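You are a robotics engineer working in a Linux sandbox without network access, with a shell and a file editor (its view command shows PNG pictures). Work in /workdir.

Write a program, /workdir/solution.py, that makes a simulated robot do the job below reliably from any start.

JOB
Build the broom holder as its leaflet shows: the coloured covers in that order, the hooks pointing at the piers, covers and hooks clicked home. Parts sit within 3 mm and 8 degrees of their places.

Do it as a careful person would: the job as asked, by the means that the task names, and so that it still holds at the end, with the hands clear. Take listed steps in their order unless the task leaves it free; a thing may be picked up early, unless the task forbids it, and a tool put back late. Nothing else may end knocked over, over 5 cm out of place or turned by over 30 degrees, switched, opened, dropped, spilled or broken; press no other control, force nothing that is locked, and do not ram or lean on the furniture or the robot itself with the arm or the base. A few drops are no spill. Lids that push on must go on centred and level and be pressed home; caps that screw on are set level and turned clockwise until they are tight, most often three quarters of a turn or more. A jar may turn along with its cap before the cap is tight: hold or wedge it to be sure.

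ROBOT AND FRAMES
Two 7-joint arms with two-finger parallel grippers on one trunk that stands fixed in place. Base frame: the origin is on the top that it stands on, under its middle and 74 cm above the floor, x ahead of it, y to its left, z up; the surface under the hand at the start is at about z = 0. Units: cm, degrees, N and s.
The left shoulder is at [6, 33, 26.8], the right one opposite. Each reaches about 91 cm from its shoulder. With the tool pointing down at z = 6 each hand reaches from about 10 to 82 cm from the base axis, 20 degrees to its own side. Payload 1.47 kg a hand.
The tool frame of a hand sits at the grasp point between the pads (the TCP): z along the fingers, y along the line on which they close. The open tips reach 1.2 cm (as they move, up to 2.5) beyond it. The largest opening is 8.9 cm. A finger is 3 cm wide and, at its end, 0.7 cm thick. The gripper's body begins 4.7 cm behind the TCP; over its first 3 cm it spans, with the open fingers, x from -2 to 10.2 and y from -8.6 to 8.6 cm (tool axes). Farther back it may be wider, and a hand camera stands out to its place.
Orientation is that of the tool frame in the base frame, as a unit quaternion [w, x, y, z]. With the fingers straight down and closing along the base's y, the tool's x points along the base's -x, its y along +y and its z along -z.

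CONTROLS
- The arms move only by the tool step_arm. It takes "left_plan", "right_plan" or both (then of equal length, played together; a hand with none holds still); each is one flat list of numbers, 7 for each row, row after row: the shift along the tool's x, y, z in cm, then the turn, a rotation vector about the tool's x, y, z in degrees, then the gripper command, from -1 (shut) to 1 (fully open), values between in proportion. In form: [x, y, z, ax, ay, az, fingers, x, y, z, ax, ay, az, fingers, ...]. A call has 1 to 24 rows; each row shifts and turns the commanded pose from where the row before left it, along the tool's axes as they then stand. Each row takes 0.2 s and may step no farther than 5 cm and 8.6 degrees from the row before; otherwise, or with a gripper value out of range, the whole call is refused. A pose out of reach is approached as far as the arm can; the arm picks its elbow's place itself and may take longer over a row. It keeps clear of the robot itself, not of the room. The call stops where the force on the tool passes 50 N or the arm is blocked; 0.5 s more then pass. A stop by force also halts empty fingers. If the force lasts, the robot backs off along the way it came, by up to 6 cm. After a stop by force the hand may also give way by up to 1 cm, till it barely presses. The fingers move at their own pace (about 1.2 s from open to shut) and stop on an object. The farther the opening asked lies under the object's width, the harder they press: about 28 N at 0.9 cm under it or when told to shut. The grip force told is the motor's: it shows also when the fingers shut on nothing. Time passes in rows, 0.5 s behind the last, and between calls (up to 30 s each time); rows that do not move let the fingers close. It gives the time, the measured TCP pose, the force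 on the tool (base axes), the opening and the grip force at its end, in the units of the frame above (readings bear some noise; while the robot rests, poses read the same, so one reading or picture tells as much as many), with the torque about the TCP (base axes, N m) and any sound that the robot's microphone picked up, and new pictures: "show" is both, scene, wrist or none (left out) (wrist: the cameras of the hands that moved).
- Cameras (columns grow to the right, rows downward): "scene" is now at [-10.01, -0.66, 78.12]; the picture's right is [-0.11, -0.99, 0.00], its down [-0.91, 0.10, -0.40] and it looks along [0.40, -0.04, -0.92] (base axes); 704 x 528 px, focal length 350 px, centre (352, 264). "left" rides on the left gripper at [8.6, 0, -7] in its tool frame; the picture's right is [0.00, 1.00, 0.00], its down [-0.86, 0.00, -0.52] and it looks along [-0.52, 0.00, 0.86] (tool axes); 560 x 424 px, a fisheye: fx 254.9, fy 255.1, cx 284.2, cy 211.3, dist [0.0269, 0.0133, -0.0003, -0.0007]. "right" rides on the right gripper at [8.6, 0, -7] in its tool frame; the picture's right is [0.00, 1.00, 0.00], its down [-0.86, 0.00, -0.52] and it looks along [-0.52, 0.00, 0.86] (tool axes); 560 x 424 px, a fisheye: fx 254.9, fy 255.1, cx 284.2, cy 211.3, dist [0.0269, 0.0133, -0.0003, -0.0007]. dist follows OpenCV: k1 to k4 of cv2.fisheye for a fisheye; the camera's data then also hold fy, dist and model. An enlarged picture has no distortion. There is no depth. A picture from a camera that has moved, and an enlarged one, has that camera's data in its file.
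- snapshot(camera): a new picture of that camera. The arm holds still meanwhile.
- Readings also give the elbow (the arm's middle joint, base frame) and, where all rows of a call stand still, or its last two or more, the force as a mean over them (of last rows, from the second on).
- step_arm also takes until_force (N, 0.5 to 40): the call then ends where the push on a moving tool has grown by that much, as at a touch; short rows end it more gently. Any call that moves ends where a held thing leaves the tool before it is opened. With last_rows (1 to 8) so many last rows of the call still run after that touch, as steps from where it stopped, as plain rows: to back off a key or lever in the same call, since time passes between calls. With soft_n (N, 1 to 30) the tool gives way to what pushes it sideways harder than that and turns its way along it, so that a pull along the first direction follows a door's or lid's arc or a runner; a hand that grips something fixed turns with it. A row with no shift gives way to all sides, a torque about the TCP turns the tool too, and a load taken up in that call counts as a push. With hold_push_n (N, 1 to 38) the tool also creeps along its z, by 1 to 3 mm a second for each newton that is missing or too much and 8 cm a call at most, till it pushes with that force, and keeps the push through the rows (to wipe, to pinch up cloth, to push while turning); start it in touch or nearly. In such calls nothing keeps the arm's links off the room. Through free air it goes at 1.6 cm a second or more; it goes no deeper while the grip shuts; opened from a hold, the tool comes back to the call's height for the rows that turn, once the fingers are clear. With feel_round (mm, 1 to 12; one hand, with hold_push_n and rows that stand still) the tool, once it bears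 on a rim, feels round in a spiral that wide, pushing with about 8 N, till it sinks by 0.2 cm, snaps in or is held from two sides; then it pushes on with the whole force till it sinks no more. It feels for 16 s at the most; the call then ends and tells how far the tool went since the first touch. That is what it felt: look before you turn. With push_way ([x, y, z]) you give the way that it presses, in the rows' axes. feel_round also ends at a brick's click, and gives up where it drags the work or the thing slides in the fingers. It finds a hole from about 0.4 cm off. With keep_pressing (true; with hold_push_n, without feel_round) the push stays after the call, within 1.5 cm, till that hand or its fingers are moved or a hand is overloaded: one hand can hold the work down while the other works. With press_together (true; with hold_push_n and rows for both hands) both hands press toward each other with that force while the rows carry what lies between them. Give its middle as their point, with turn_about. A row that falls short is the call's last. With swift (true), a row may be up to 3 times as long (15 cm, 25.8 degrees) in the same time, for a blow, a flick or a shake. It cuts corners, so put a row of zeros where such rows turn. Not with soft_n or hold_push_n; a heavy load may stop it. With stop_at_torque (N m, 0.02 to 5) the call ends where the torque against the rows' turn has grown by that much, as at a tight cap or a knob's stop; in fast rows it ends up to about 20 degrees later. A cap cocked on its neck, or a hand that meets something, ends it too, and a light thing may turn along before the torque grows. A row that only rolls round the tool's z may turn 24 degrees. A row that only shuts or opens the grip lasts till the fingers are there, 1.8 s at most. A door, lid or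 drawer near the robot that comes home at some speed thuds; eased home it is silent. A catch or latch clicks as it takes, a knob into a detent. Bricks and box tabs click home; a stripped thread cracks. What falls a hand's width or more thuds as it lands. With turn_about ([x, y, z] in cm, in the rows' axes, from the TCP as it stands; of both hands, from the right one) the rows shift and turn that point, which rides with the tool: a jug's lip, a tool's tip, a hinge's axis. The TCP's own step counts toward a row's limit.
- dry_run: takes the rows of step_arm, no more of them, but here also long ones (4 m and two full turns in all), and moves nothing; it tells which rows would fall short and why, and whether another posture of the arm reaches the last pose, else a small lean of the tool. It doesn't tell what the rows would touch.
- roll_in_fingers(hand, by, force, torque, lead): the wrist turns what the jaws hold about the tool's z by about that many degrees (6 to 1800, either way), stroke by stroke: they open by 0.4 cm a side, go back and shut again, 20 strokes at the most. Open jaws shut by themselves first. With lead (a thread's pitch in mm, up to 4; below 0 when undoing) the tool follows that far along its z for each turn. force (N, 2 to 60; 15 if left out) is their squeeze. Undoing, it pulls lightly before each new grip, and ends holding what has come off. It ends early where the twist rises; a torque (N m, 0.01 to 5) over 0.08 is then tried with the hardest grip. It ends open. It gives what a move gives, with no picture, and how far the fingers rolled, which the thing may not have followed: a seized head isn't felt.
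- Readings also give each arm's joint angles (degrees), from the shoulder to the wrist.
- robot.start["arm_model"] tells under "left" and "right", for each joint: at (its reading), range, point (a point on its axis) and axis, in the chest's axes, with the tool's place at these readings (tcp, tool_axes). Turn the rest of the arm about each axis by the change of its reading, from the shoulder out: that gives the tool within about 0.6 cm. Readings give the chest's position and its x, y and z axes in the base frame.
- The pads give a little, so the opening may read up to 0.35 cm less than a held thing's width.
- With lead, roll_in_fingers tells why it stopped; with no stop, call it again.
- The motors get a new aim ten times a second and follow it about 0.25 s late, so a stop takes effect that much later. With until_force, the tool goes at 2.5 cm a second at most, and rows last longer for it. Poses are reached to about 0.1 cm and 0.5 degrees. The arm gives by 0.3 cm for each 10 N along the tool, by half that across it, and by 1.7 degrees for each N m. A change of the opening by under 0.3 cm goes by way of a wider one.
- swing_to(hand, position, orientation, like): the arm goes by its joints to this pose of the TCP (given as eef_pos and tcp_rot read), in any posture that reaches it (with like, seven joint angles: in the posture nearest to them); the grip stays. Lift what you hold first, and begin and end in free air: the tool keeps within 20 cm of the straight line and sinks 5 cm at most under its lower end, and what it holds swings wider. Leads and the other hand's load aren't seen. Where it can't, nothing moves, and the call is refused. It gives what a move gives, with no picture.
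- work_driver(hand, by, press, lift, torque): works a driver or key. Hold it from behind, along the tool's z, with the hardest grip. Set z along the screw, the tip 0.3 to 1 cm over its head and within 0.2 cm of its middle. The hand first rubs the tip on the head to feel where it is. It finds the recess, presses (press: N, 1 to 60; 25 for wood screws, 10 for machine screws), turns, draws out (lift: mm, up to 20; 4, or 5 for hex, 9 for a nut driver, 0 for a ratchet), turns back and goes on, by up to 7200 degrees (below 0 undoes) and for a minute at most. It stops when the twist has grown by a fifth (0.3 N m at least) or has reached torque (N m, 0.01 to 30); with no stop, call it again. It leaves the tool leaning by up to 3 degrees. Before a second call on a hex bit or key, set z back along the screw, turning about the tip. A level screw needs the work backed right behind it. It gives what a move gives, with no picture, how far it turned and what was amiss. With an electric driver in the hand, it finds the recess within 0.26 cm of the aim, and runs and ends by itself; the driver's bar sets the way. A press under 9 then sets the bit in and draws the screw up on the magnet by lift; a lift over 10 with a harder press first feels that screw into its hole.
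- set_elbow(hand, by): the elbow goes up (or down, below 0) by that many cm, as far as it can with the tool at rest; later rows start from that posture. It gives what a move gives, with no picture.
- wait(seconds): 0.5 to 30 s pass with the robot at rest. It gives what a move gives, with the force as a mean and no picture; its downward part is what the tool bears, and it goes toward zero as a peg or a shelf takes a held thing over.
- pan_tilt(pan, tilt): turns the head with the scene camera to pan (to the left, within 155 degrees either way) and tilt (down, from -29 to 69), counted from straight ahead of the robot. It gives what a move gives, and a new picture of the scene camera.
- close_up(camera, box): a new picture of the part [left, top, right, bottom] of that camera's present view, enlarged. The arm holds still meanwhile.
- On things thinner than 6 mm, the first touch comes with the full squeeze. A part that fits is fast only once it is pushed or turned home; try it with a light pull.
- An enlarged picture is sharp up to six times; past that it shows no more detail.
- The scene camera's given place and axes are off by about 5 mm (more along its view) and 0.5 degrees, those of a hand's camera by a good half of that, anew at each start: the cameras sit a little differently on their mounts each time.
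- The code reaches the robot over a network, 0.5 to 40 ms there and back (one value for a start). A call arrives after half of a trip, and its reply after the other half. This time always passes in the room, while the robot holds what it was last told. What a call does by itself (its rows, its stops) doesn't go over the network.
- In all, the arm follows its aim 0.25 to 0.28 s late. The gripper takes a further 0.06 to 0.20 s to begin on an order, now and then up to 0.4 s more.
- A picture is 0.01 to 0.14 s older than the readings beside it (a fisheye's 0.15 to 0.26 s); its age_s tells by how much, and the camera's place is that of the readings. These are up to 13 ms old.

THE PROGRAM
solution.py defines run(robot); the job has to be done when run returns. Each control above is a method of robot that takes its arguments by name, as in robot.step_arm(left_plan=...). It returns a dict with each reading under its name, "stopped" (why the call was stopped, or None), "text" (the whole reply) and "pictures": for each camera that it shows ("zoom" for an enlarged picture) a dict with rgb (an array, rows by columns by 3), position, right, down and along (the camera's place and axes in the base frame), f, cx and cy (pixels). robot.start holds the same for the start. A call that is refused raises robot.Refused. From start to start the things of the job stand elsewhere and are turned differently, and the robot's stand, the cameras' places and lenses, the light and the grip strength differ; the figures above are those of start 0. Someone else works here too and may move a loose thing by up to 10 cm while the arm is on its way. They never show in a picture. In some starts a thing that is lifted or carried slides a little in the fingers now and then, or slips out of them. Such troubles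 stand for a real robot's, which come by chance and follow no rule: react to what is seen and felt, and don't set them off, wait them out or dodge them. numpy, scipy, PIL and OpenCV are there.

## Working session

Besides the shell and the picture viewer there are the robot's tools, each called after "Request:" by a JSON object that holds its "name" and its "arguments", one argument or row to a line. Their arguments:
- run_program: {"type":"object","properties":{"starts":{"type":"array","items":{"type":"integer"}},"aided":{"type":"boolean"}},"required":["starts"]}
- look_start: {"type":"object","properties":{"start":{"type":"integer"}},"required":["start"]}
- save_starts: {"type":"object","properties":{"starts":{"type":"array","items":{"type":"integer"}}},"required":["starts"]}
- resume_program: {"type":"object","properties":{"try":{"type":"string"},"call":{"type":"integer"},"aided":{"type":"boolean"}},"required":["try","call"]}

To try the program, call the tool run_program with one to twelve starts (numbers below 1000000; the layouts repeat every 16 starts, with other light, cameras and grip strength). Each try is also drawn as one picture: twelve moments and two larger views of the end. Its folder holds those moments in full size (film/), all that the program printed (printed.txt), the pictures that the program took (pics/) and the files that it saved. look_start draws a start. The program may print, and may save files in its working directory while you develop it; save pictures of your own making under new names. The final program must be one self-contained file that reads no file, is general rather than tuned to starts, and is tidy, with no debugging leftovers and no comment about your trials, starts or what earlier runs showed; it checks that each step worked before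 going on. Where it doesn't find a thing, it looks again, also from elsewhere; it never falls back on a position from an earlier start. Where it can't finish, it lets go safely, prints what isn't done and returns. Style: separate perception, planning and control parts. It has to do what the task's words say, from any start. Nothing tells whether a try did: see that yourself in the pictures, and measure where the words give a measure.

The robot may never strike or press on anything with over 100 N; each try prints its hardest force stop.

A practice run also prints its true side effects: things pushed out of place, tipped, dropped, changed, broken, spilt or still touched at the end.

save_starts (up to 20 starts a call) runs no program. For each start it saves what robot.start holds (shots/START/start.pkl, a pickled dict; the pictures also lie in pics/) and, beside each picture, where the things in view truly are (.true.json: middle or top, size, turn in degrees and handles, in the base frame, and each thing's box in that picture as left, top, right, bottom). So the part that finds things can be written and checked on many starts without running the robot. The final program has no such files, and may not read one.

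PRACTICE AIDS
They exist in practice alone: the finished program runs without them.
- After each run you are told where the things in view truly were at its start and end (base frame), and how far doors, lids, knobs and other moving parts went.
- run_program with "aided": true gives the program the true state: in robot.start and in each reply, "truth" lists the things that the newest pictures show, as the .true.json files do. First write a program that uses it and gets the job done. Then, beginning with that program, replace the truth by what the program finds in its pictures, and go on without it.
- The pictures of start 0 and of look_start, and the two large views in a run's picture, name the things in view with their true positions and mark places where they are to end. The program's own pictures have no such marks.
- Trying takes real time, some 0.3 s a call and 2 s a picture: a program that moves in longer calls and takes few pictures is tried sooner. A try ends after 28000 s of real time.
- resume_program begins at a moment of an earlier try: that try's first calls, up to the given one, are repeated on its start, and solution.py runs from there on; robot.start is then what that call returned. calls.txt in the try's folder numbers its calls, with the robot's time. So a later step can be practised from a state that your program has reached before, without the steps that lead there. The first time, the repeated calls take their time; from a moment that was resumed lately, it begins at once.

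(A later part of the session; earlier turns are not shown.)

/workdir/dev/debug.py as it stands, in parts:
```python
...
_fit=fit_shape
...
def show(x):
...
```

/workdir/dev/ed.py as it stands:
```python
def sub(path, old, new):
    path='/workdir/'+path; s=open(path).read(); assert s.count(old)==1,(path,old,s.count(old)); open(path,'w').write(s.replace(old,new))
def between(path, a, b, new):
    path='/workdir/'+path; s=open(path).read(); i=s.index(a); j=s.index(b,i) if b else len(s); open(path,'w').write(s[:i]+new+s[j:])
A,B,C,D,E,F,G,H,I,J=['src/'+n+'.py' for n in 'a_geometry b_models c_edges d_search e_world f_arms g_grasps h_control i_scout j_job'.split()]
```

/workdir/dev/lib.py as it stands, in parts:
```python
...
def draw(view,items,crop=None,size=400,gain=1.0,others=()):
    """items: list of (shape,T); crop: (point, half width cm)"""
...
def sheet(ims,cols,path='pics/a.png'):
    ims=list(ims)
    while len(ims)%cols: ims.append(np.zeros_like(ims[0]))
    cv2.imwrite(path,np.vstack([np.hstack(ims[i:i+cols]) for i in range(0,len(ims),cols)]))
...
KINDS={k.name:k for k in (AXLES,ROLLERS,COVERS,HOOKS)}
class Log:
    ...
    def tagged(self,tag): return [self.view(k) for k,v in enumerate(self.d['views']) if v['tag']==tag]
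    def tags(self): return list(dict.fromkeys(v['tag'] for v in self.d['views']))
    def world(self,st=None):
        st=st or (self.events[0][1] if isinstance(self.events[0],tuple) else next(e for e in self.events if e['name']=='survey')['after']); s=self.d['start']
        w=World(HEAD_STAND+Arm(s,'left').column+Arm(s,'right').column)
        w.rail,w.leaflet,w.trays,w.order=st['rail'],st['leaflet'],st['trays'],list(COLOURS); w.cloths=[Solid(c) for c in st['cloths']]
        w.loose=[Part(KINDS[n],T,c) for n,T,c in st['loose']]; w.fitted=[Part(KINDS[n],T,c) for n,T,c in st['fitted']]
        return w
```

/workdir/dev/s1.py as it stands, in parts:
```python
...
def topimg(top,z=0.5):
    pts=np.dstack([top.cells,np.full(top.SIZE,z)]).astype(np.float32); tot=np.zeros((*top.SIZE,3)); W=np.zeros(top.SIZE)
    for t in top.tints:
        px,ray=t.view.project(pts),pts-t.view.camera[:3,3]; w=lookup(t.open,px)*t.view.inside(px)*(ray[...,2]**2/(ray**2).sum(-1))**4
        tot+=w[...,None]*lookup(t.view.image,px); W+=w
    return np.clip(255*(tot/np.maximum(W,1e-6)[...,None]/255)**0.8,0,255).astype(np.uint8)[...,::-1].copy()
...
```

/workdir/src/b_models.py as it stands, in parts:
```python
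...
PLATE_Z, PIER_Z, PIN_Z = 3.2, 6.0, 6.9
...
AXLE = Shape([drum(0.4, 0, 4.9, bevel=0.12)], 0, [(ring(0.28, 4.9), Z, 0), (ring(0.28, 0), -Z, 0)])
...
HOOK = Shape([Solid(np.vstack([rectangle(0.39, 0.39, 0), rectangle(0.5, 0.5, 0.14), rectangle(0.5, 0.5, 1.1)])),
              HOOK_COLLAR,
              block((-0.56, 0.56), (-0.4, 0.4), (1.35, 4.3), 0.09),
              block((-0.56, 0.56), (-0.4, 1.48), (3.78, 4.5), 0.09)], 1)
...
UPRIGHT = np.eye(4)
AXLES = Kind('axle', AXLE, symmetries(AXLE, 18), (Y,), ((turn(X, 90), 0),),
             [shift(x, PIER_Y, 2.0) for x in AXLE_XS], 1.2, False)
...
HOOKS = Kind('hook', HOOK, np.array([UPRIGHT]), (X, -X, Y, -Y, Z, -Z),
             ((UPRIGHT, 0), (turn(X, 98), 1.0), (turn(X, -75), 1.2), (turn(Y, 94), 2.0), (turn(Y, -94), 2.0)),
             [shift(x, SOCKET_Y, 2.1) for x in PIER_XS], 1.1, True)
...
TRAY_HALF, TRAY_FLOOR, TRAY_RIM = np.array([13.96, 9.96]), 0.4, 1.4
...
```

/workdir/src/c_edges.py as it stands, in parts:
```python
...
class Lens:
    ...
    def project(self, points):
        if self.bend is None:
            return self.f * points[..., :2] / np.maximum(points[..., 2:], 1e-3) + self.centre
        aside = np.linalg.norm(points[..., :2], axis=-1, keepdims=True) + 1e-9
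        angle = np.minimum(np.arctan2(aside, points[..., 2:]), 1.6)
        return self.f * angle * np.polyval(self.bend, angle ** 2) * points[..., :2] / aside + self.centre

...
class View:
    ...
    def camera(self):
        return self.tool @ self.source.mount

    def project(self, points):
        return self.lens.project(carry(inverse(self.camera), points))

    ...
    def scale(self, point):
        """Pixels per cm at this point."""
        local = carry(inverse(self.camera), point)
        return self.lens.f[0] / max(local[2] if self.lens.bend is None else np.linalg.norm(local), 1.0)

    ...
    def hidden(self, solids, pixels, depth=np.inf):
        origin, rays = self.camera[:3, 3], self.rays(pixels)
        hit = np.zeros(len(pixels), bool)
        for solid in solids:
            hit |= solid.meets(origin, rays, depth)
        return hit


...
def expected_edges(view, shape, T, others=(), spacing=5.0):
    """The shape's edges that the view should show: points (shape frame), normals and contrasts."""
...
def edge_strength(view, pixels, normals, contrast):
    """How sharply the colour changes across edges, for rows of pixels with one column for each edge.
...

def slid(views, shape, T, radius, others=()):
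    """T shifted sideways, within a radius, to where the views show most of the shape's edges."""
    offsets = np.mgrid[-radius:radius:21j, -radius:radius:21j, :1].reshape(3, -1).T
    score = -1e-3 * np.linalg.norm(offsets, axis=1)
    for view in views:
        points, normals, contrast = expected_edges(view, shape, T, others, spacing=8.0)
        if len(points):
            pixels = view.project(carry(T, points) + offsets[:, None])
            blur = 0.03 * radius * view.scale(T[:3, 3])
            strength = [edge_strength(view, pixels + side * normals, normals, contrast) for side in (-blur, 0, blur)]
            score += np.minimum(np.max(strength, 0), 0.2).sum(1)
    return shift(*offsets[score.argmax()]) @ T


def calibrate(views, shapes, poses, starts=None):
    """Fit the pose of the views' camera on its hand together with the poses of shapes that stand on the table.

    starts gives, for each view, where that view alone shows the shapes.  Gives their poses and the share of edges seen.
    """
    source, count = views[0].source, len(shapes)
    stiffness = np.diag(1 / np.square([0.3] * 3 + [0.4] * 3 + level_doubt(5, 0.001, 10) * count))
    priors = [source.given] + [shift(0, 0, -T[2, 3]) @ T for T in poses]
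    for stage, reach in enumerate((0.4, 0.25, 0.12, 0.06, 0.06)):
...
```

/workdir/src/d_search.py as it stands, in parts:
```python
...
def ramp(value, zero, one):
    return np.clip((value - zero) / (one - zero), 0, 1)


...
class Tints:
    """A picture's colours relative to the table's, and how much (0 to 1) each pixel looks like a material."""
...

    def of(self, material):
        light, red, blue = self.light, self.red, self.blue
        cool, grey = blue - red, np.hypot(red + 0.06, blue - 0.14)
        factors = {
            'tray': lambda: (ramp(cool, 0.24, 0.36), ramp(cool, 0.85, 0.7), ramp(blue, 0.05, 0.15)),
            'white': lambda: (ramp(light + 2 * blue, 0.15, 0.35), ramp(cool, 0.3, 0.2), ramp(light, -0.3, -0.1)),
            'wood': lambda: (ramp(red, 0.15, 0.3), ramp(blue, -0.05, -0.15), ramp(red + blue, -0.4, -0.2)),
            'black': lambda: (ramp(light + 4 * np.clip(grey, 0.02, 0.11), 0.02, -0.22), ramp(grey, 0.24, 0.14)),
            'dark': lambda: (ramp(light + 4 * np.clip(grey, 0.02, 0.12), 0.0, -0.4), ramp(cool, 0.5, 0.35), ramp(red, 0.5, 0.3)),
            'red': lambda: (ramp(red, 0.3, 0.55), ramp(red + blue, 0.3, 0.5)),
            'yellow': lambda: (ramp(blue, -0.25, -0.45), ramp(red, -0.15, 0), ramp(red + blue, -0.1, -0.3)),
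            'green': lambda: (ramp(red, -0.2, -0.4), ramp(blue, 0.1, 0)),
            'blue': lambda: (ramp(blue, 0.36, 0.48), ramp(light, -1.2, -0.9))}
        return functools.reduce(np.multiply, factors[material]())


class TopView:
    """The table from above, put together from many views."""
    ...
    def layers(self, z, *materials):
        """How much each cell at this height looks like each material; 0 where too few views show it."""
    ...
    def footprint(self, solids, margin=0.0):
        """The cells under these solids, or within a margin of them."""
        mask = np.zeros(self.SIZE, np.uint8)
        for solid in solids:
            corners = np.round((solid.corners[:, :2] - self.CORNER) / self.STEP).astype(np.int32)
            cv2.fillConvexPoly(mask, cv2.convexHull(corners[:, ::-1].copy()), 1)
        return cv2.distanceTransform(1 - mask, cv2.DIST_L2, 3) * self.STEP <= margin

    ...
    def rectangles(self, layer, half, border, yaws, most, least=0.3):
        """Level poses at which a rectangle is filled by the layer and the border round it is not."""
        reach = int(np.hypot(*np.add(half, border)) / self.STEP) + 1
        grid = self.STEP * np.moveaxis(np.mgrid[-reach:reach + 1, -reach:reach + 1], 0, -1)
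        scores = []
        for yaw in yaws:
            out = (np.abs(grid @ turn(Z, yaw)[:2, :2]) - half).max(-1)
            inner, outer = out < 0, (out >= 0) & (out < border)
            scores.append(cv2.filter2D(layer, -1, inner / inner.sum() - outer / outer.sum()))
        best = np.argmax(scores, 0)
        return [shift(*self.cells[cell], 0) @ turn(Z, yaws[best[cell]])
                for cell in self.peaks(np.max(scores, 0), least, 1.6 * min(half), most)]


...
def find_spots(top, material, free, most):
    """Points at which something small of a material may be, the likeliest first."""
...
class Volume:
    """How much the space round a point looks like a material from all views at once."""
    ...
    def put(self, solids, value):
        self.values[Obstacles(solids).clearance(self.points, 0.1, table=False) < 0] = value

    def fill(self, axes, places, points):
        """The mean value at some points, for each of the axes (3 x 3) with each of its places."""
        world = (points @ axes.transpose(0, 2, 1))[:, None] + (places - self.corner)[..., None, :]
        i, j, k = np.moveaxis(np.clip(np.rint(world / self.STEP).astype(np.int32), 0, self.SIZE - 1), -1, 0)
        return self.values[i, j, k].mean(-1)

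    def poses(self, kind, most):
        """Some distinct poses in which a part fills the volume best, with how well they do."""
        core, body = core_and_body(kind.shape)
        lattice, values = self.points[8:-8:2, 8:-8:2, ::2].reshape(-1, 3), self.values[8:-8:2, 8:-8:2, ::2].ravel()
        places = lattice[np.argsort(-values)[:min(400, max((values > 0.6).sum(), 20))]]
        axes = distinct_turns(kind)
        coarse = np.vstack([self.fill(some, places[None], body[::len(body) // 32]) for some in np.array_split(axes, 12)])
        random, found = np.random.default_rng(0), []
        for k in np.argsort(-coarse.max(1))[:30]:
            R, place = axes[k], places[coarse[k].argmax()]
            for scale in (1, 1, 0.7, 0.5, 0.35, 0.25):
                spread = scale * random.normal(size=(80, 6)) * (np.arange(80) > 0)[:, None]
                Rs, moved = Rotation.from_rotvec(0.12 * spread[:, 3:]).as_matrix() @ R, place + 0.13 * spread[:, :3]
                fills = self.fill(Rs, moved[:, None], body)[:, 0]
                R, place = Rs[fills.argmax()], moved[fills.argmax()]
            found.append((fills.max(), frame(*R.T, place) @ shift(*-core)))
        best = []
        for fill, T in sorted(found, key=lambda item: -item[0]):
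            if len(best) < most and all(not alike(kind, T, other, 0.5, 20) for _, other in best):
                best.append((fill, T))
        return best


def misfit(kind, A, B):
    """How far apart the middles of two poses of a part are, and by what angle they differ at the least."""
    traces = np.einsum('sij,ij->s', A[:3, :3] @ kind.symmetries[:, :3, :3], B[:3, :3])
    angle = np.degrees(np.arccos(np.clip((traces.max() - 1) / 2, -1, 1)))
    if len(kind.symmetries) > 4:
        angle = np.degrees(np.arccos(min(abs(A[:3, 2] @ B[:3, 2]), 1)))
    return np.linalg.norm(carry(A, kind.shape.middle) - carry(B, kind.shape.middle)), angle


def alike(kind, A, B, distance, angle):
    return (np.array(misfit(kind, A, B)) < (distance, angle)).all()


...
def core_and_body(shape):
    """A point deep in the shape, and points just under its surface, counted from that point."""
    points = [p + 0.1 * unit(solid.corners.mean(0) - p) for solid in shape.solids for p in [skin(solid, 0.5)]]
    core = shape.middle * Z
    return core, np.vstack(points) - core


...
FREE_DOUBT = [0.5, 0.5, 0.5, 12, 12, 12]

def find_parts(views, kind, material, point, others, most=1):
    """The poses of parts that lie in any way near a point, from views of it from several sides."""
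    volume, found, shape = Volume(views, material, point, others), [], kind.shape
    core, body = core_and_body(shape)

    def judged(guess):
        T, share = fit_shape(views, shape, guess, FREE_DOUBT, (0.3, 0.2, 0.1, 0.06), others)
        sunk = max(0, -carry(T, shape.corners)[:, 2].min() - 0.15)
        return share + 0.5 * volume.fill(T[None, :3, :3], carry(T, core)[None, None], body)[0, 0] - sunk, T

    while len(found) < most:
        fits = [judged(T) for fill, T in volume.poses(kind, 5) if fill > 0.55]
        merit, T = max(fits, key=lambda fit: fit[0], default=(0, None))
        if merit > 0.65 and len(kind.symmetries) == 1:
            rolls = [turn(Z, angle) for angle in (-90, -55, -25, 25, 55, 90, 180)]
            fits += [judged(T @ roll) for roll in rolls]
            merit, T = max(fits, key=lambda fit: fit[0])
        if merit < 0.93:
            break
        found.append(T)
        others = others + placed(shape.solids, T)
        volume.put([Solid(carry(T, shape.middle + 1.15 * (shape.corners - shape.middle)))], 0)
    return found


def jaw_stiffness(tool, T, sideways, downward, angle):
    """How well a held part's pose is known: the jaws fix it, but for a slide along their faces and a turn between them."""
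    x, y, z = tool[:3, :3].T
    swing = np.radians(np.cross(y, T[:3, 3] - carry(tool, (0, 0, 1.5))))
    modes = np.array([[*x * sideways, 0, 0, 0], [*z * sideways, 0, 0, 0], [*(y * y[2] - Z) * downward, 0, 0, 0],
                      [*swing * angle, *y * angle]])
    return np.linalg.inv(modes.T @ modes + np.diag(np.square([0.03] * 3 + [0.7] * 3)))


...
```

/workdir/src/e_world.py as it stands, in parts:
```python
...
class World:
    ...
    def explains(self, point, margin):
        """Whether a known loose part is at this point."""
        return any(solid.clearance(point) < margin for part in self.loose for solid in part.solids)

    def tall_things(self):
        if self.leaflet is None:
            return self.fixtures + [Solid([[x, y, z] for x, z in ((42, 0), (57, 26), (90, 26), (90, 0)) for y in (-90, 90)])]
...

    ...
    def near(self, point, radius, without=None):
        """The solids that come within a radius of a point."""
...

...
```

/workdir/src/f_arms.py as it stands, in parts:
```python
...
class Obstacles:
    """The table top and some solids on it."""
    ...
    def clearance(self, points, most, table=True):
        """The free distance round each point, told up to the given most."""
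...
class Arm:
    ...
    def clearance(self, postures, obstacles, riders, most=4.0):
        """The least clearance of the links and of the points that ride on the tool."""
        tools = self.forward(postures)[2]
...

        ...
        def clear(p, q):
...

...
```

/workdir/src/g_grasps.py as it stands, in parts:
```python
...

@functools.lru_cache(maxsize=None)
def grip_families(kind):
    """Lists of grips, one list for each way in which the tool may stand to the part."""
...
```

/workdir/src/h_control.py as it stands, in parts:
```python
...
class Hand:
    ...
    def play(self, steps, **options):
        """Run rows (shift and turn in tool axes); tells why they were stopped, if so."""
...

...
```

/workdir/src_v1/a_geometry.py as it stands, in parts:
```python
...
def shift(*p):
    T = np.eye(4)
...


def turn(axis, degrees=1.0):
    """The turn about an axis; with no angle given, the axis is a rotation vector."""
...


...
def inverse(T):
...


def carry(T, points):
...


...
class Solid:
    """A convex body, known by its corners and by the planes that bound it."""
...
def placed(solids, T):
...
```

```bash
cd /workdir; for s in 209 211 213; do grep "spot\|SETB\|cannot\|STOPPED\|heard" runs/013_start$s/trace.txt | cut -c1-150 | sed 's/^\[[^]]*\]//' | tr '\n' ';'; echo; done; cat > dev/s2.py <<'EOF'
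exec(open('/workdir/dev/lib.py').read())
ims=[]
for run in sys.argv[2:]:
    L=Log(run)
    for tag in L.tags():
        if tag.startswith('spot') and sys.argv[1] in tag:
            vs=L.tagged(tag)
            for v in vs[:2]: ims.append(draw(v,[],(v.point,4.2),190,1.2))
sheet(ims,8)
EOF
timeout 200 python3 dev/s2.py axle start209 start211 start213
```

```text
     heard: thud;     heard: thud;   cannot glide left [21.03 36.03  2.9 ] head 98 tilt 15 left hand would fall short: row 1 (row 1: the arm would meet the robot's body;;   cannot glide left [20.97 36.44  2.72] head 98 tilt 0 left hand would fall short: row 1 (row 1: the arm would meet the robot's body; ;     heard: thud;     heard: thud;     heard: thud; spot steel axle [42.0, 52.5, 2.5] 0; spot steel axle [39.6, 34.6, 2.9] 0; spot steel axle [35.8, -5.8, 3.6] 90; spot rubber roller [40.5, 61.6, 1.4] 0; spot steel axle [35.6, -11.5, 5.7] 0; spot rubber roller [55.7, 33.9, 1.7] 90; spot red cover [38.3, 13.8, 3.8] 0; spot yellow cover [51.0, -31.3, 1.0] 0;
     heard: thud;     heard: thud;     heard: thud;     heard: thud; spot steel axle [23.5, 12.0, 3.6] 90; spot rubber roller [18.1, 63.0, 1.4] 0; spot steel axle [35.6, 36.0, 0.8] 90; spot steel axle [40.5, 58.4, 2.5] 0; spot rubber roller [30.4, 4.6, 4.6] 0; spot steel axle [18.5, 15.5, 5.7] 0; spot red cover [37.4, -2.0, 3.8] 180; spot yellow cover [47.3, -24.7, 1.0] 0;
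     heard: thud;     heard: thud;     heard: thud;     heard: thud; spot steel axle [35.7, 25.2, 0.8] 90; spot rubber roller [37.0, -6.0, 4.6] 0; spot steel axle [35.8, -21.9, 5.7] 0; spot rubber roller [27.0, 65.0, 1.7] 90; spot steel axle [37.9, -14.9, 5.7] 0; spot steel axle [42.0, 49.4, 2.5] 0; spot red cover [36.5, 3.8, 3.8] 0; spot yellow cover [43.6, 19.8, 1.0] 0;
```

View /workdir/pics/a.png

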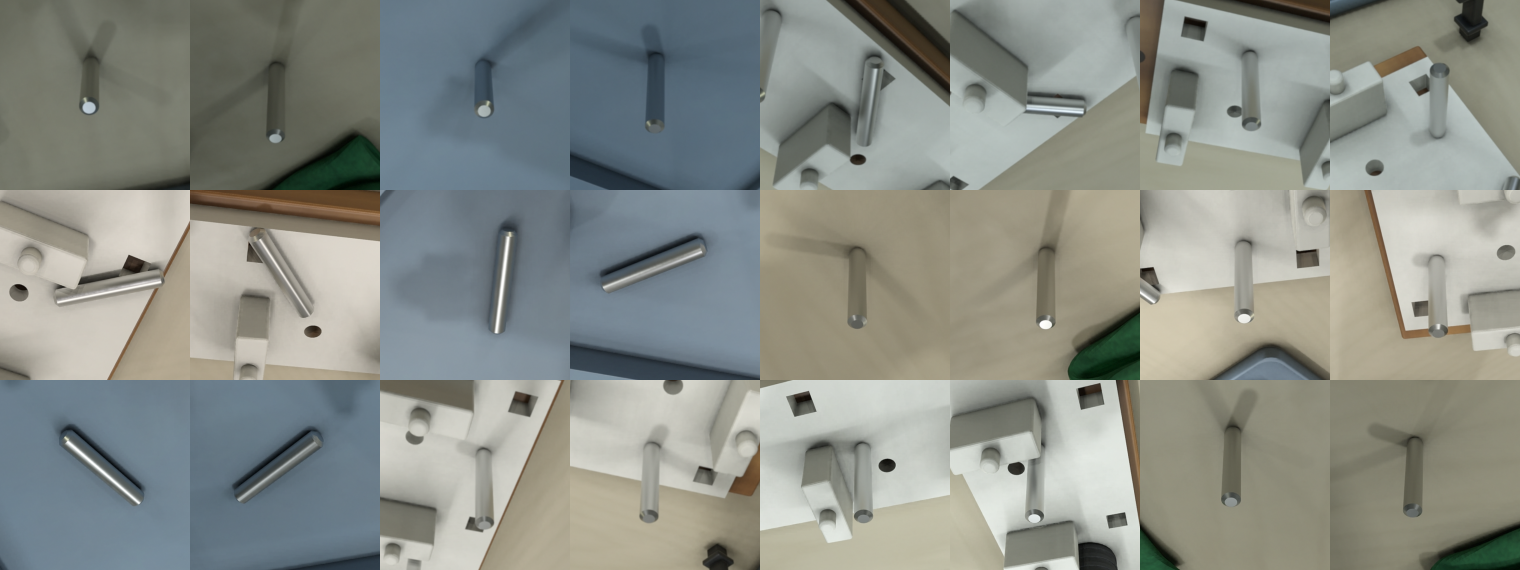

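```bash
cd /workdir && python3 - <<'EOF'
exec(open('/workdir/dev/ed.py').read())
sub(D,"""    def of(self, material):
""","""    def oddness(self):
        \"\"\"How much each pixel differs from what is round it; steel has no colour of its own, but shows so.\"\"\"
        view = self.view
        shrink = min(1.0, 10 * (view.camera[2, 3] + 1) / view.lens.f[0])
        small = cv2.resize(view.image, None, fx=shrink, fy=shrink, interpolation=cv2.INTER_AREA)
        change = np.abs(np.log((small + 4) / (cv2.medianBlur(small.round().astype(np.uint8), 23) + 4.0))).mean(-1)
        return cv2.resize(ndimage.grey_closing(change, 4), tuple(view.size)).astype(np.float32)

    def of(self, material):
""")
sub(D,"""            'red': lambda""","""            'steel': lambda: (ramp(self.oddness(), 0.03, 0.12),),
            'red': lambda""")
EOF
cat > dev/s3.py <<'EOF'
exec(open('/workdir/dev/lib.py').read())
import re
ims=[]; _fit=fit_shape; F=[]
def fit_shape(*a,**k):
    r=_fit(*a,**k); F.append(r); return r
for run in sys.argv[2:]:
    L=Log(run); w=L.world(L.events[-1]['after'])
    for tag in L.tags():
        if tag.startswith('spot') and sys.argv[1] in tag:
            vs=L.tagged(tag); p=vs[0].point; true=np.array(eval(re.search(r'\[.*\]',tag).group(0)))
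            kind=KINDS[tag.split()[2]]; mat={'axle':'steel','roller':'dark'}.get(kind.name,tag.split()[1]); F.clear(); t0=time.time()
            Ts=find_parts(vs,kind,mat,p,w.near(p,10),1); dt=time.time()-t0
            T,s=max(F,key=lambda f:f[1],default=(np.eye(4),0)); T=Ts[0] if Ts else T
            V=Volume(vs,mat,p,w.near(p,10)); core,body=core_and_body(kind.shape)
            print(tag,len(vs),'%.1fs'%dt,'found',len(Ts),'share %.2f'%s,'fill %.2f'%V.fill(T[None,:3,:3],carry(T,core)[None,None],body)[0,0],'err',(carry(T,kind.shape.middle)-true).round(2),'z %.2f'%T[2,2])
            for v in vs[:1]:
                ims.append(draw(v,[(kind.shape,T)],(p,4.2),190,1.2)); t=Tints(v); v.image=np.dstack([t.of(mat)*255]*3); ims.append(draw(v,[],(p,4.2),190,1))
sheet(ims,8)
EOF
timeout 500 python3 dev/s3.py ' ' start209 start211 start213
```

```text
spot steel axle [42.0, 52.5, 2.5] 0 4 0.8s found 1 share 0.72 fill 0.98 err [-0.   -0.02 -0.11] z 1.00
spot steel axle [39.6, 34.6, 2.9] 0 4 0.7s found 1 share 0.81 fill 0.98 err [ 0.01 -0.07 -0.09] z 1.00
spot steel axle [35.8, -5.8, 3.6] 90 4 0.8s found 1 share 0.53 fill 0.81 err [-0.73 -0.67 -0.08] z -0.07
spot rubber roller [40.5, 61.6, 1.4] 0 4 0.9s found 1 share 0.66 fill 1.00 err [-0.    0.06 -0.06] z 1.00
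spot steel axle [35.6, -11.5, 5.7] 0 4 0.8s found 1 share 0.54 fill 0.96 err [ 3.07 -4.11 -1.98] z -0.02
spot rubber roller [55.7, 33.9, 1.7] 90 4 0.8s found 1 share 0.67 fill 0.99 err [ 0.   -0.02 -0.05] z -0.02
spot red cover [38.3, 13.8, 3.8] 0 4 1.6s found 1 share 0.77 fill 0.64 err [ 0.03  0.03 -0.11] z 1.00
spot yellow cover [51.0, -31.3, 1.0] 0 4 1.6s found 1 share 0.82 fill 0.90 err [-0.   -0.02 -0.09] z 1.00
spot steel axle [23.5, 12.0, 3.6] 90 4 0.7s found 1 share 0.84 fill 1.00 err [-0.    0.03 -0.  ] z 0.00
spot rubber roller [18.1, 63.0, 1.4] 0 4 0.9s found 1 share 0.67 fill 1.00 err [-0.03  0.06  0.01] z 1.00
spot steel axle [35.6, 36.0, 0.8] 90 4 0.8s found 1 share 0.90 fill 1.00 err [-0.03 -0.03 -0.01] z 0.00
spot steel axle [40.5, 58.4, 2.5] 0 4 0.8s found 1 share 0.63 fill 0.99 err [ 0.02 -0.02 -0.09] z 1.00
spot rubber roller [30.4, 4.6, 4.6] 0 4 0.9s found 1 share 0.65 fill 0.99 err [ 0.05  0.03 -0.01] z 1.00
spot steel axle [18.5, 15.5, 5.7] 0 4 0.9s found 1 share 0.66 fill 0.85 err [-0.06 -0.08 -0.08] z 1.00
spot red cover [37.4, -2.0, 3.8] 180 4 2.0s found 1 share 0.71 fill 0.76 err [-0.02 -0.04 -0.05] z 1.00
spot yellow cover [47.3, -24.7, 1.0] 0 4 1.6s found 1 share 0.82 fill 0.95 err [-0.05  0.04 -0.07] z 1.00
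spot steel axle [35.7, 25.2, 0.8] 90 4 0.9s found 1 share 0.85 fill 1.00 err [-0.05  0.04  0.04] z 0.00
spot rubber roller [37.0, -6.0, 4.6] 0 4 0.9s found 1 share 0.70 fill 0.97 err [0.02 0.03 0.03] z 1.00
spot steel axle [35.8, -21.9, 5.7] 0 4 0.8s found 0 share 0.43 fill 0.92 err [ 2.04 -4.43 -1.93] z 0.20
spot rubber roller [27.0, 65.0, 1.7] 90 4 0.9s found 1 share 0.66 fill 1.00 err [ 0.02  0.   -0.01] z 0.01
spot steel axle [37.9, -14.9, 5.7] 0 4 1.5s found 0 share 0.46 fill 0.87 err [ 0.24 -0.5   0.  ] z 0.97
spot steel axle [42.0, 49.4, 2.5] 0 4 0.8s found 1 share 0.81 fill 0.99 err [ 0.03  0.02 -0.08] z 1.00
spot red cover [36.5, 3.8, 3.8] 0 4 1.8s found 1 share 0.64 fill 0.85 err [ 0.06  0.03 -0.06] z 1.00
spot yellow cover [43.6, 19.8, 1.0] 0 4 2.1s found 1 share 0.74 fill 0.95 err [-0.03 -0.03 -0.05] z 1.00
```

View /workdir/pics/a.png

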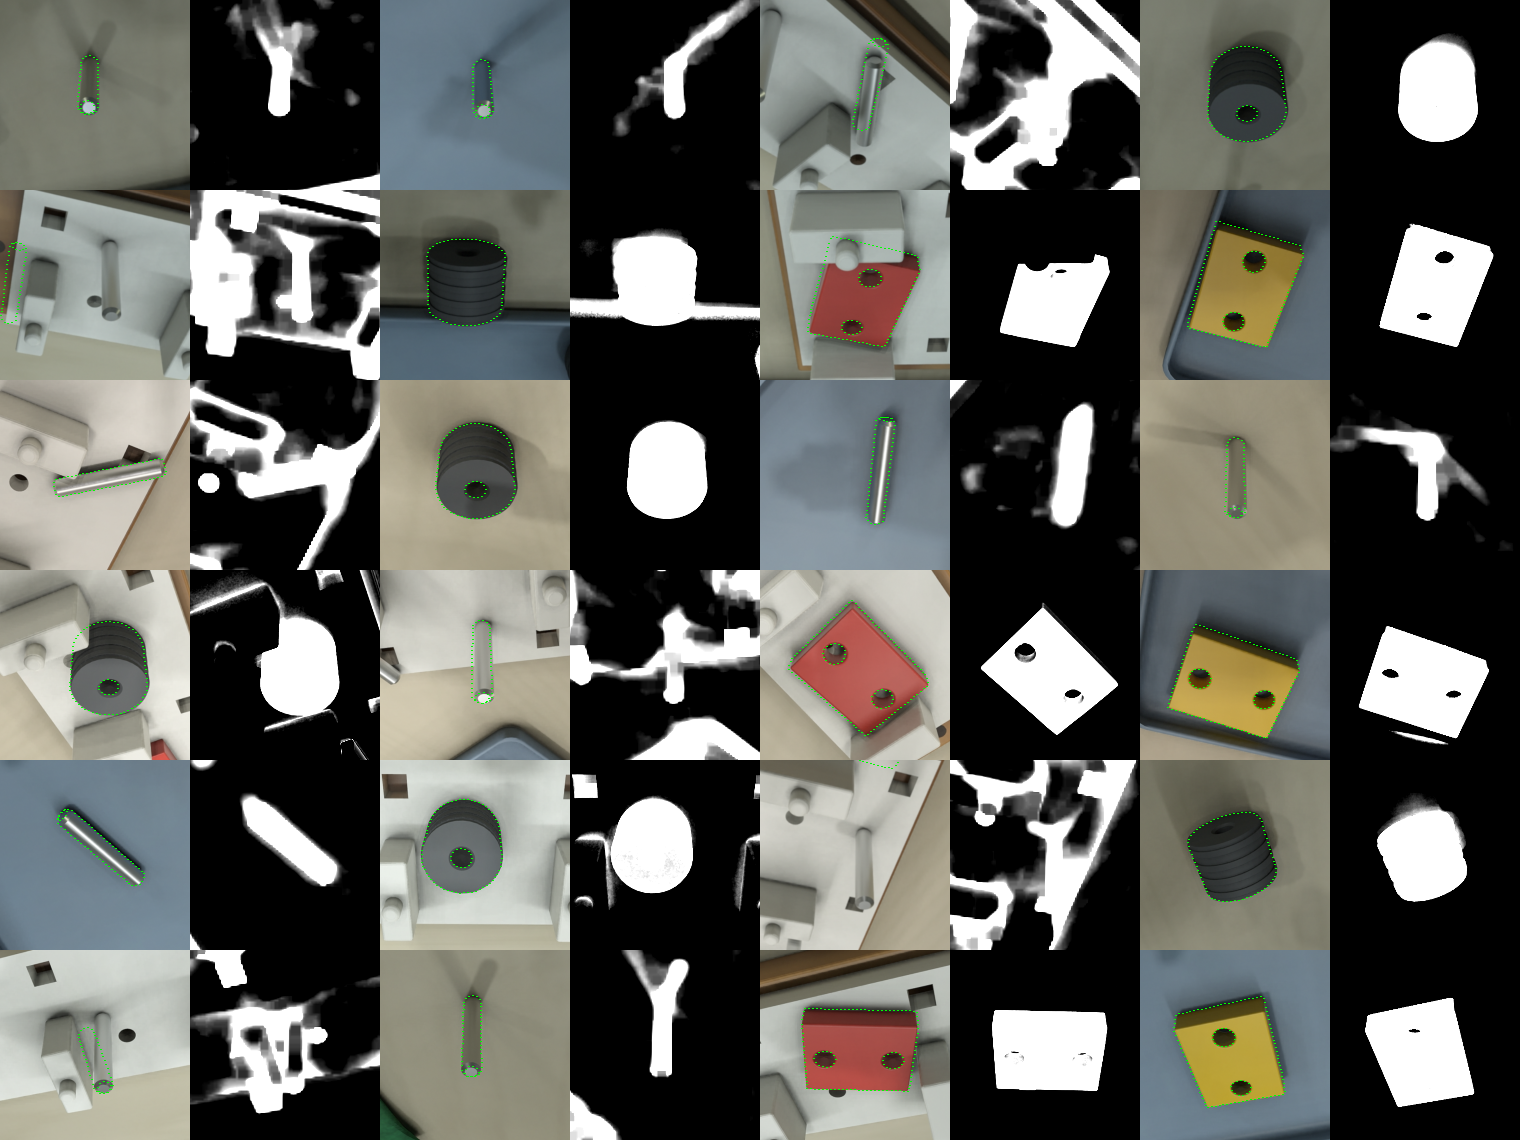

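```bash
cd /workdir && python3 - <<'EOF'
exec(open('/workdir/dev/ed.py').read())
between(C,"def slid(","def calibrate(",'''def edges_shown(views, shape, T, offsets, play, others=(), spacing=8.0):
    """For each view, and T shifted by each of the offsets: the strengths of the shape's edges, give or take some play."""
    for view in views:
        points, normals, contrast = expected_edges(view, shape, T, others, spacing)
        if len(points):
            pixels, aside = view.project(carry(T, points) + offsets[:, None]), play * view.scale(T[:3, 3])
            yield np.max([edge_strength(view, pixels + side * normals, normals, contrast) for side in (-aside, 0, aside)], 0)


def grid(radius, count):
    return np.mgrid[-radius:radius:count * 1j, -radius:radius:count * 1j, :1].reshape(3, -1).T


def slid(views, shape, T, radius, others=()):
    """T shifted sideways, within a radius, to where the views show most of the shape's edges."""
    offsets = grid(radius, 21)
    score = -1e-3 * np.linalg.norm(offsets, axis=1)
    for strength in edges_shown(views, shape, T, offsets, 0.03 * radius, others):
        score += np.minimum(strength, 0.2).sum(1)
    return shift(*offsets[score.argmax()]) @ T


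''')
between(D,"def find_parts(","def jaw_stiffness(",'''def axle_guesses(views, point, others, most=8):
    """Poses near a point in which an axle, standing or lying level, would have the edges that the views show."""
    around, offsets, found = Obstacles(others), grid(4.0, 55), []
    rests = [UPRIGHT] + [turn(Z, yaw) @ shift(0, 2.45, 0.4) @ turn(X, 90) for yaw in range(0, 180, 7)]
    for floor, rest in itertools.product((0.0, TRAY_FLOOR, PLATE_Z), rests):
        T = shift(*point[:2], floor) @ rest
        axis = carry(T, np.outer([0.3, 1.4, 2.45, 3.5, 4.6], Z)) + offsets[:, None]
        free = around.clearance(axis, 1.0).min(1) > 0.25
        free &= around.clearance(axis[:, 2] * [1, 1, 0] + Z * (floor - 0.1), 1.0) < 0
        if free.any():
            shown = edges_shown(views, AXLE, T, offsets[free], 0.05, spacing=22.0)
            score = sum(np.log(np.minimum(strength, 0.07).mean(1) + 0.01) for strength in shown) + np.zeros(free.sum())
            found += [(score[k], shift(*offsets[free][k]) @ T) for k in np.argsort(-score)[:6]]
    return [T for _, T in distinct(AXLES, found, most)]


def find_parts(views, kind, material, point, others, most=1):
    """The poses of parts that lie in any way near a point, from views of it from several sides."""
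    volume, found, shape = Volume(views, material, point, others), [], kind.shape
    core, body = core_and_body(shape)

    def judged(guess):
        T, share = fit_shape(views, shape, guess, FREE_DOUBT, (0.3, 0.2, 0.1, 0.06), others)
        fill = volume.fill(T[None, :3, :3], carry(T, core)[None, None], body)[0, 0]
        free = Obstacles(others).clearance(carry(T, core + body), 1.0).min()
        return share + 0.5 * fill - max(-free - 0.15, 0) - 0.3 * max(free - 0.3, 0), T

    while len(found) < most:
        guesses = [T for fill, T in volume.poses(kind, 5) if fill > 0.55]
        fits = [judged(T) for T in guesses + (axle_guesses(views, point, others) if kind is AXLES else [])]
        merit, T = max(fits, key=lambda fit: fit[0], default=(0, None))
        if merit > 0.65:
            variants = [turn(Z, angle) for angle in (-90, -55, -25, 25, 55, 90, 180) if kind is HOOKS]
            variants += [shift(0, 0, along) for along in (-1.0, -0.5, 0.5, 1.0) if kind is AXLES]
            merit, T = max(fits + [judged(T @ variant) for variant in variants], key=lambda fit: fit[0])
        if merit < (1.0 if kind is AXLES else 0.93):
            break
        found.append(T)
        others = others + placed(shape.solids, T)
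        volume.put([Solid(carry(T, shape.middle + 1.15 * (shape.corners - shape.middle)))], 0)
    return found


''')
between(D,"        best = []\n        for fill, T in sorted(found","def misfit(",'''        return distinct(kind, found, most)


''')
sub(D,"""@functools.lru_cache(maxsize=None)
def core_and_body""",'''def distinct(kind, scored, most):
    """The best of some scored poses of a part, without those that are like a better one."""
    best = []
    for score, T in sorted(scored, key=lambda item: -item[0]):
        if len(best) < most and all(not alike(kind, T, other, 0.5, 20) for _, other in best):
            best.append((score, T))
    return best


@functools.lru_cache(maxsize=None)
def core_and_body''')
sub(D,"grid = self.STEP * np.moveaxis(np.mgrid[-reach","window = self.STEP * np.moveaxis(np.mgrid[-reach")
sub(D,"np.abs(grid @ turn(Z, yaw)","np.abs(window @ turn(Z, yaw)")
EOF
timeout 500 python3 dev/s3.py axle start209 start211 start213
```

```text
spot steel axle [42.0, 52.5, 2.5] 0 4 6.8s found 1 share 0.72 fill 0.98 err [-0.   -0.02 -0.11] z 1.00
spot steel axle [39.6, 34.6, 2.9] 0 4 6.7s found 1 share 0.81 fill 0.98 err [ 0.01 -0.07 -0.09] z 1.00
spot steel axle [35.8, -5.8, 3.6] 90 4 6.4s found 1 share 0.79 fill 0.94 err [-0.03 -0.04 -0.02] z -0.00
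spot steel axle [35.6, -11.5, 5.7] 0 4 5.6s found 1 share 0.75 fill 0.80 err [-0.07 -0.03 -0.1 ] z 1.00
spot steel axle [23.5, 12.0, 3.6] 90 4 5.9s found 1 share 0.84 fill 1.00 err [-0.    0.03 -0.  ] z 0.00
spot steel axle [35.6, 36.0, 0.8] 90 4 6.9s found 1 share 0.90 fill 1.00 err [-0.03 -0.03 -0.01] z -0.00
spot steel axle [40.5, 58.4, 2.5] 0 4 6.7s found 1 share 0.63 fill 0.99 err [ 0.02 -0.02 -0.09] z 1.00
spot steel axle [18.5, 15.5, 5.7] 0 4 5.3s found 1 share 0.66 fill 0.85 err [-0.05 -0.08 -0.08] z 1.00
spot steel axle [35.7, 25.2, 0.8] 90 4 7.5s found 1 share 0.85 fill 1.00 err [-0.05  0.04  0.04] z 0.00
spot steel axle [35.8, -21.9, 5.7] 0 4 4.8s found 1 share 0.70 fill 0.86 err [ 0.02  0.02 -0.1 ] z 1.00
spot steel axle [37.9, -14.9, 5.7] 0 4 5.6s found 1 share 0.68 fill 0.75 err [-0.06 -0.03 -0.05] z 1.00
spot steel axle [42.0, 49.4, 2.5] 0 4 7.3s found 1 share 0.81 fill 0.99 err [ 0.03  0.02 -0.08] z 1.00
```

```bash
cd /workdir && cat > dev/s4.py <<'EOF'
exec(open('/workdir/dev/s1.py').read().split("if __name__")[0])
ims=[]
for run in sys.argv[1:]:
    L=Log(run); w=L.world(L.events[-1]['after']); vs=L.tagged('again'); top=TopView(vs,w.tall_things())
    free=~top.footprint(w.tall_things())&~top.footprint([s for p in w.loose for s in p.solids],1.2)&~top.footprint(w.cloths,1.5)
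    th=[t for t in L.d['things'] if not w.explains(np.array(t['centre']),0.5)]
    im=topimg(top)
    for mat in ('steel','black','red'):
        pk=TopView.peaks; S=[]
        def peaks(score,*a):
            r=pk(top,score,*a); S.append((score,[round(float(score[c]),2) for c in r])); return r
        top.peaks=peaks; t0=time.time(); sp=find_spots(top,mat,free,16)
        def name(s):
            t=min(th,key=lambda t:np.linalg.norm(t['centre'][:2]-s[:2])); on=(np.abs(carry(inverse(w.rail),s)[:2])<[20,5.3]).all()
            return (t['name'].split()[1][:4] if np.linalg.norm(t['centre'][:2]-s[:2])<2.5 else '-')+('R' if on else '')
        print(run,mat,'%.1fs'%(time.time()-t0),' '.join(f'{v}{name(s)}' for v,s in zip(S[0][1],sp)))
        if mat=='steel':
            lay=np.max([ndimage.gaussian_filter(top.layers(z,mat)[0],1.0) for z in (0.9,1.6,2.6)],0); b=np.dstack([np.clip(lay*300,0,255)]*3).astype(np.uint8)[::-1,::-1].copy()
            for k,s in enumerate(sp):
                i,j=((s[:2]-top.CORNER)/top.STEP); c=(int(top.SIZE[1]-1-j),int(top.SIZE[0]-1-i)); cv2.circle(b,c,8,(0,0,255))
    ims+=[im[::-1,::-1][40:],b[40:]]
    for tag in L.tags():
        if 'cover' in tag and 'red' in tag or 'roller' in tag and '4.6' in tag:
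            v=L.tagged(tag); p=v[0].point; print('  false axles at',tag,[carry(T,AXLE.middle).round(1) for T in find_parts(v,AXLES,'steel',p,w.near(p,10))])
sheet(ims,2)
EOF
timeout 500 python3 dev/s4.py start209 start211 start213
```

```text
start209 steel 4.7s 0.85hook 0.76axle 0.76roll 0.73axle 0.61hook 0.6railR 0.57- 0.52- 0.49- 0.47- 0.47cove 0.44- 0.43-R 0.43-R 0.41-R 0.41-
start209 black 2.5s 0.95roll 0.77hook 0.72hook 0.71- 0.64roll 0.62- 0.61hook 0.25axleR 0.19-R 0.19-R
start209 red 2.4s 0.9coveR
  false axles at spot red cover [38.3, 13.8, 3.8] 0 []
start211 steel 4.8s 0.83hook 0.82roll 0.77axle 0.59hook 0.56cove 0.47cove 0.46- 0.44cove 0.44hook 0.43- 0.42axleR 0.41axleR 0.41-R 0.4- 0.4axle 0.39-R
start211 black 3.1s 0.97roll 0.88rollR 0.75hook 0.72- 0.71- 0.71hook 0.69hook 0.29axleR 0.25- 0.25- 0.22-R 0.19-
start211 red 3.4s 0.9coveR
  false axles at spot rubber roller [30.4, 4.6, 4.6] 0 []
  false axles at spot red cover [37.4, -2.0, 3.8] 180 []
start213 steel 4.5s 0.88roll 0.75axle 0.69hook 0.62axleR 0.58axle 0.55hook 0.55- 0.53cove 0.53- 0.52cove 0.47- 0.46- 0.46- 0.46- 0.45- 0.45-
start213 black 2.3s 0.96roll 0.82rollR 0.75hook 0.73- 0.7hook 0.68hook 0.64- 0.27axleR 0.25- 0.21- 0.19-R
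start213 red 2.1s 0.9coveR
  false axles at spot rubber roller [37.0, -6.0, 4.6] 0 []
  false axles at spot red cover [36.5, 3.8, 3.8] 0 []
```

View /workdir/pics/a.png

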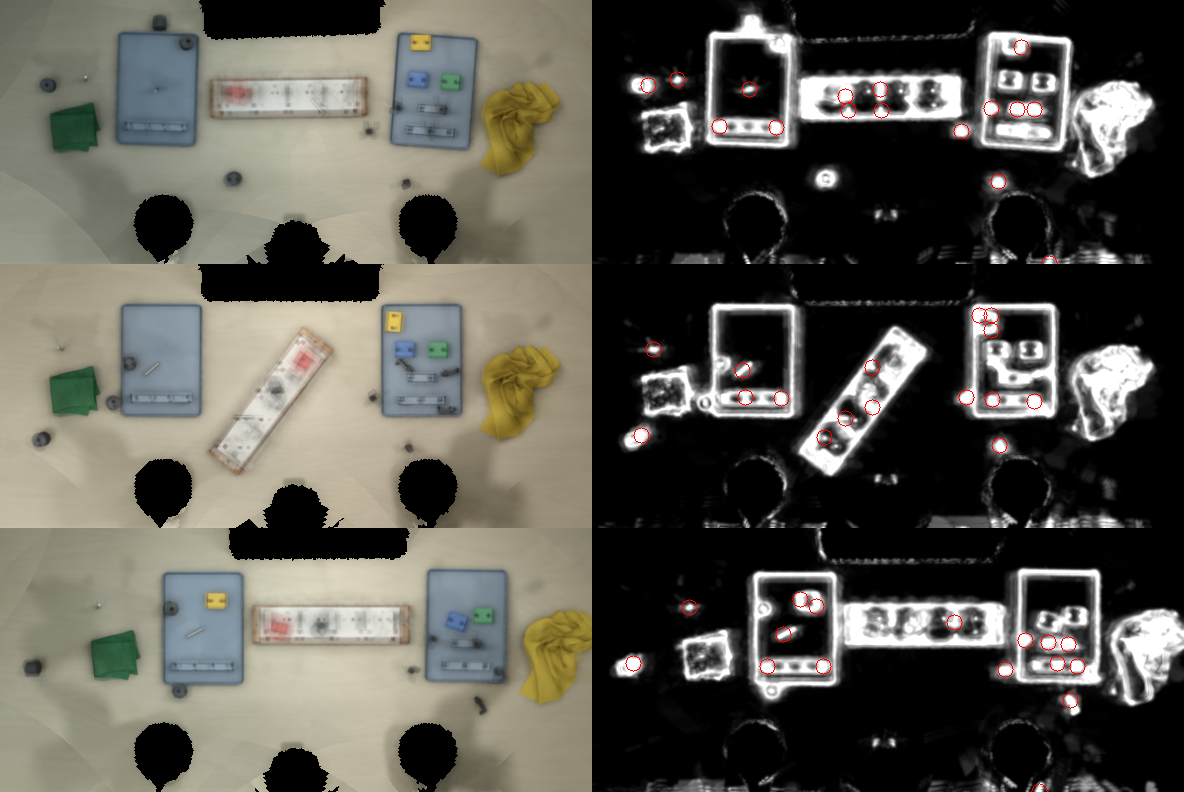

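```bash
cd /workdir && cat > dev/s5.py <<'EOF'
exec(open('/workdir/dev/lib.py').read())
P=[];N=[]
for run in ('011_start208','011_start209','011_start210','011_start212','start108'):
    L=Log(run)
    for ev in L.events:
        if ev['name']=='inspect' and len(ev['after']['loose'])==len(ev['before']['loose'])+1:
            T=ev['after']['loose'][-1][1]; w=L.world(ev['after'])
            for v in L.tagged(ev['tag']):
                t=Tints(v); px=np.mgrid[0:v.size[0]:3,0:v.size[1]:3].reshape(2,-1).T
                near=np.linalg.norm(px-v.project(carry(T,HOOK.middle)),axis=1)<3.3*v.scale(T[:3,3]); px=px[near&(t.open[px[:,1],px[:,0]]>0)]
                hit=[v.hidden(placed(HOOK.solids,T),px+np.array(d,float)) for d in ((5,0),(-5,0),(0,5),(0,-5))]
                f=np.column_stack([a[px[:,1],px[:,0]] for a in (t.light,t.red,t.blue,t.of('dark'))])
                P.append(f[np.all(hit,0)]); N.append(f[~np.any(hit,0)])
P,N=np.vstack(P),np.vstack(N); np.savez('/tmp/dark.npz',P=P,N=N)
im=np.zeros((300,600,3),np.uint8)
for k,(a,lo,hi) in enumerate(((lambda F:F[:,2]-F[:,1],-0.6,1.0),(lambda F:F[:,1]+F[:,2],-0.8,0.8))):
    for F,c in ((P,2),(N,1)):
        h=np.histogram2d(F[:,0],a(F),(300,300),((-2.6,0.6),(lo,hi)))[0]; im[:,300*k:300*k+300,c]=np.clip(np.log1p(h*1e5/len(F))*70,0,255)[::-1]
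for l in (-2,-1.5,-1,-0.5,0): y=int((0.6-l)/3.2*300); im[y,::4]=255
for c in (0,0.25,0.5): im[::4,int((c+0.6)/1.6*300)]=255
cv2.imwrite('pics/a.png',cv2.resize(im,None,fx=1.6,fy=1.6)); print(len(P),len(N),P[:,3].mean(),N[:,3].mean())
EOF
timeout 500 python3 dev/s5.py
```

```text
104640 546553 0.90644985 0.044345807
```

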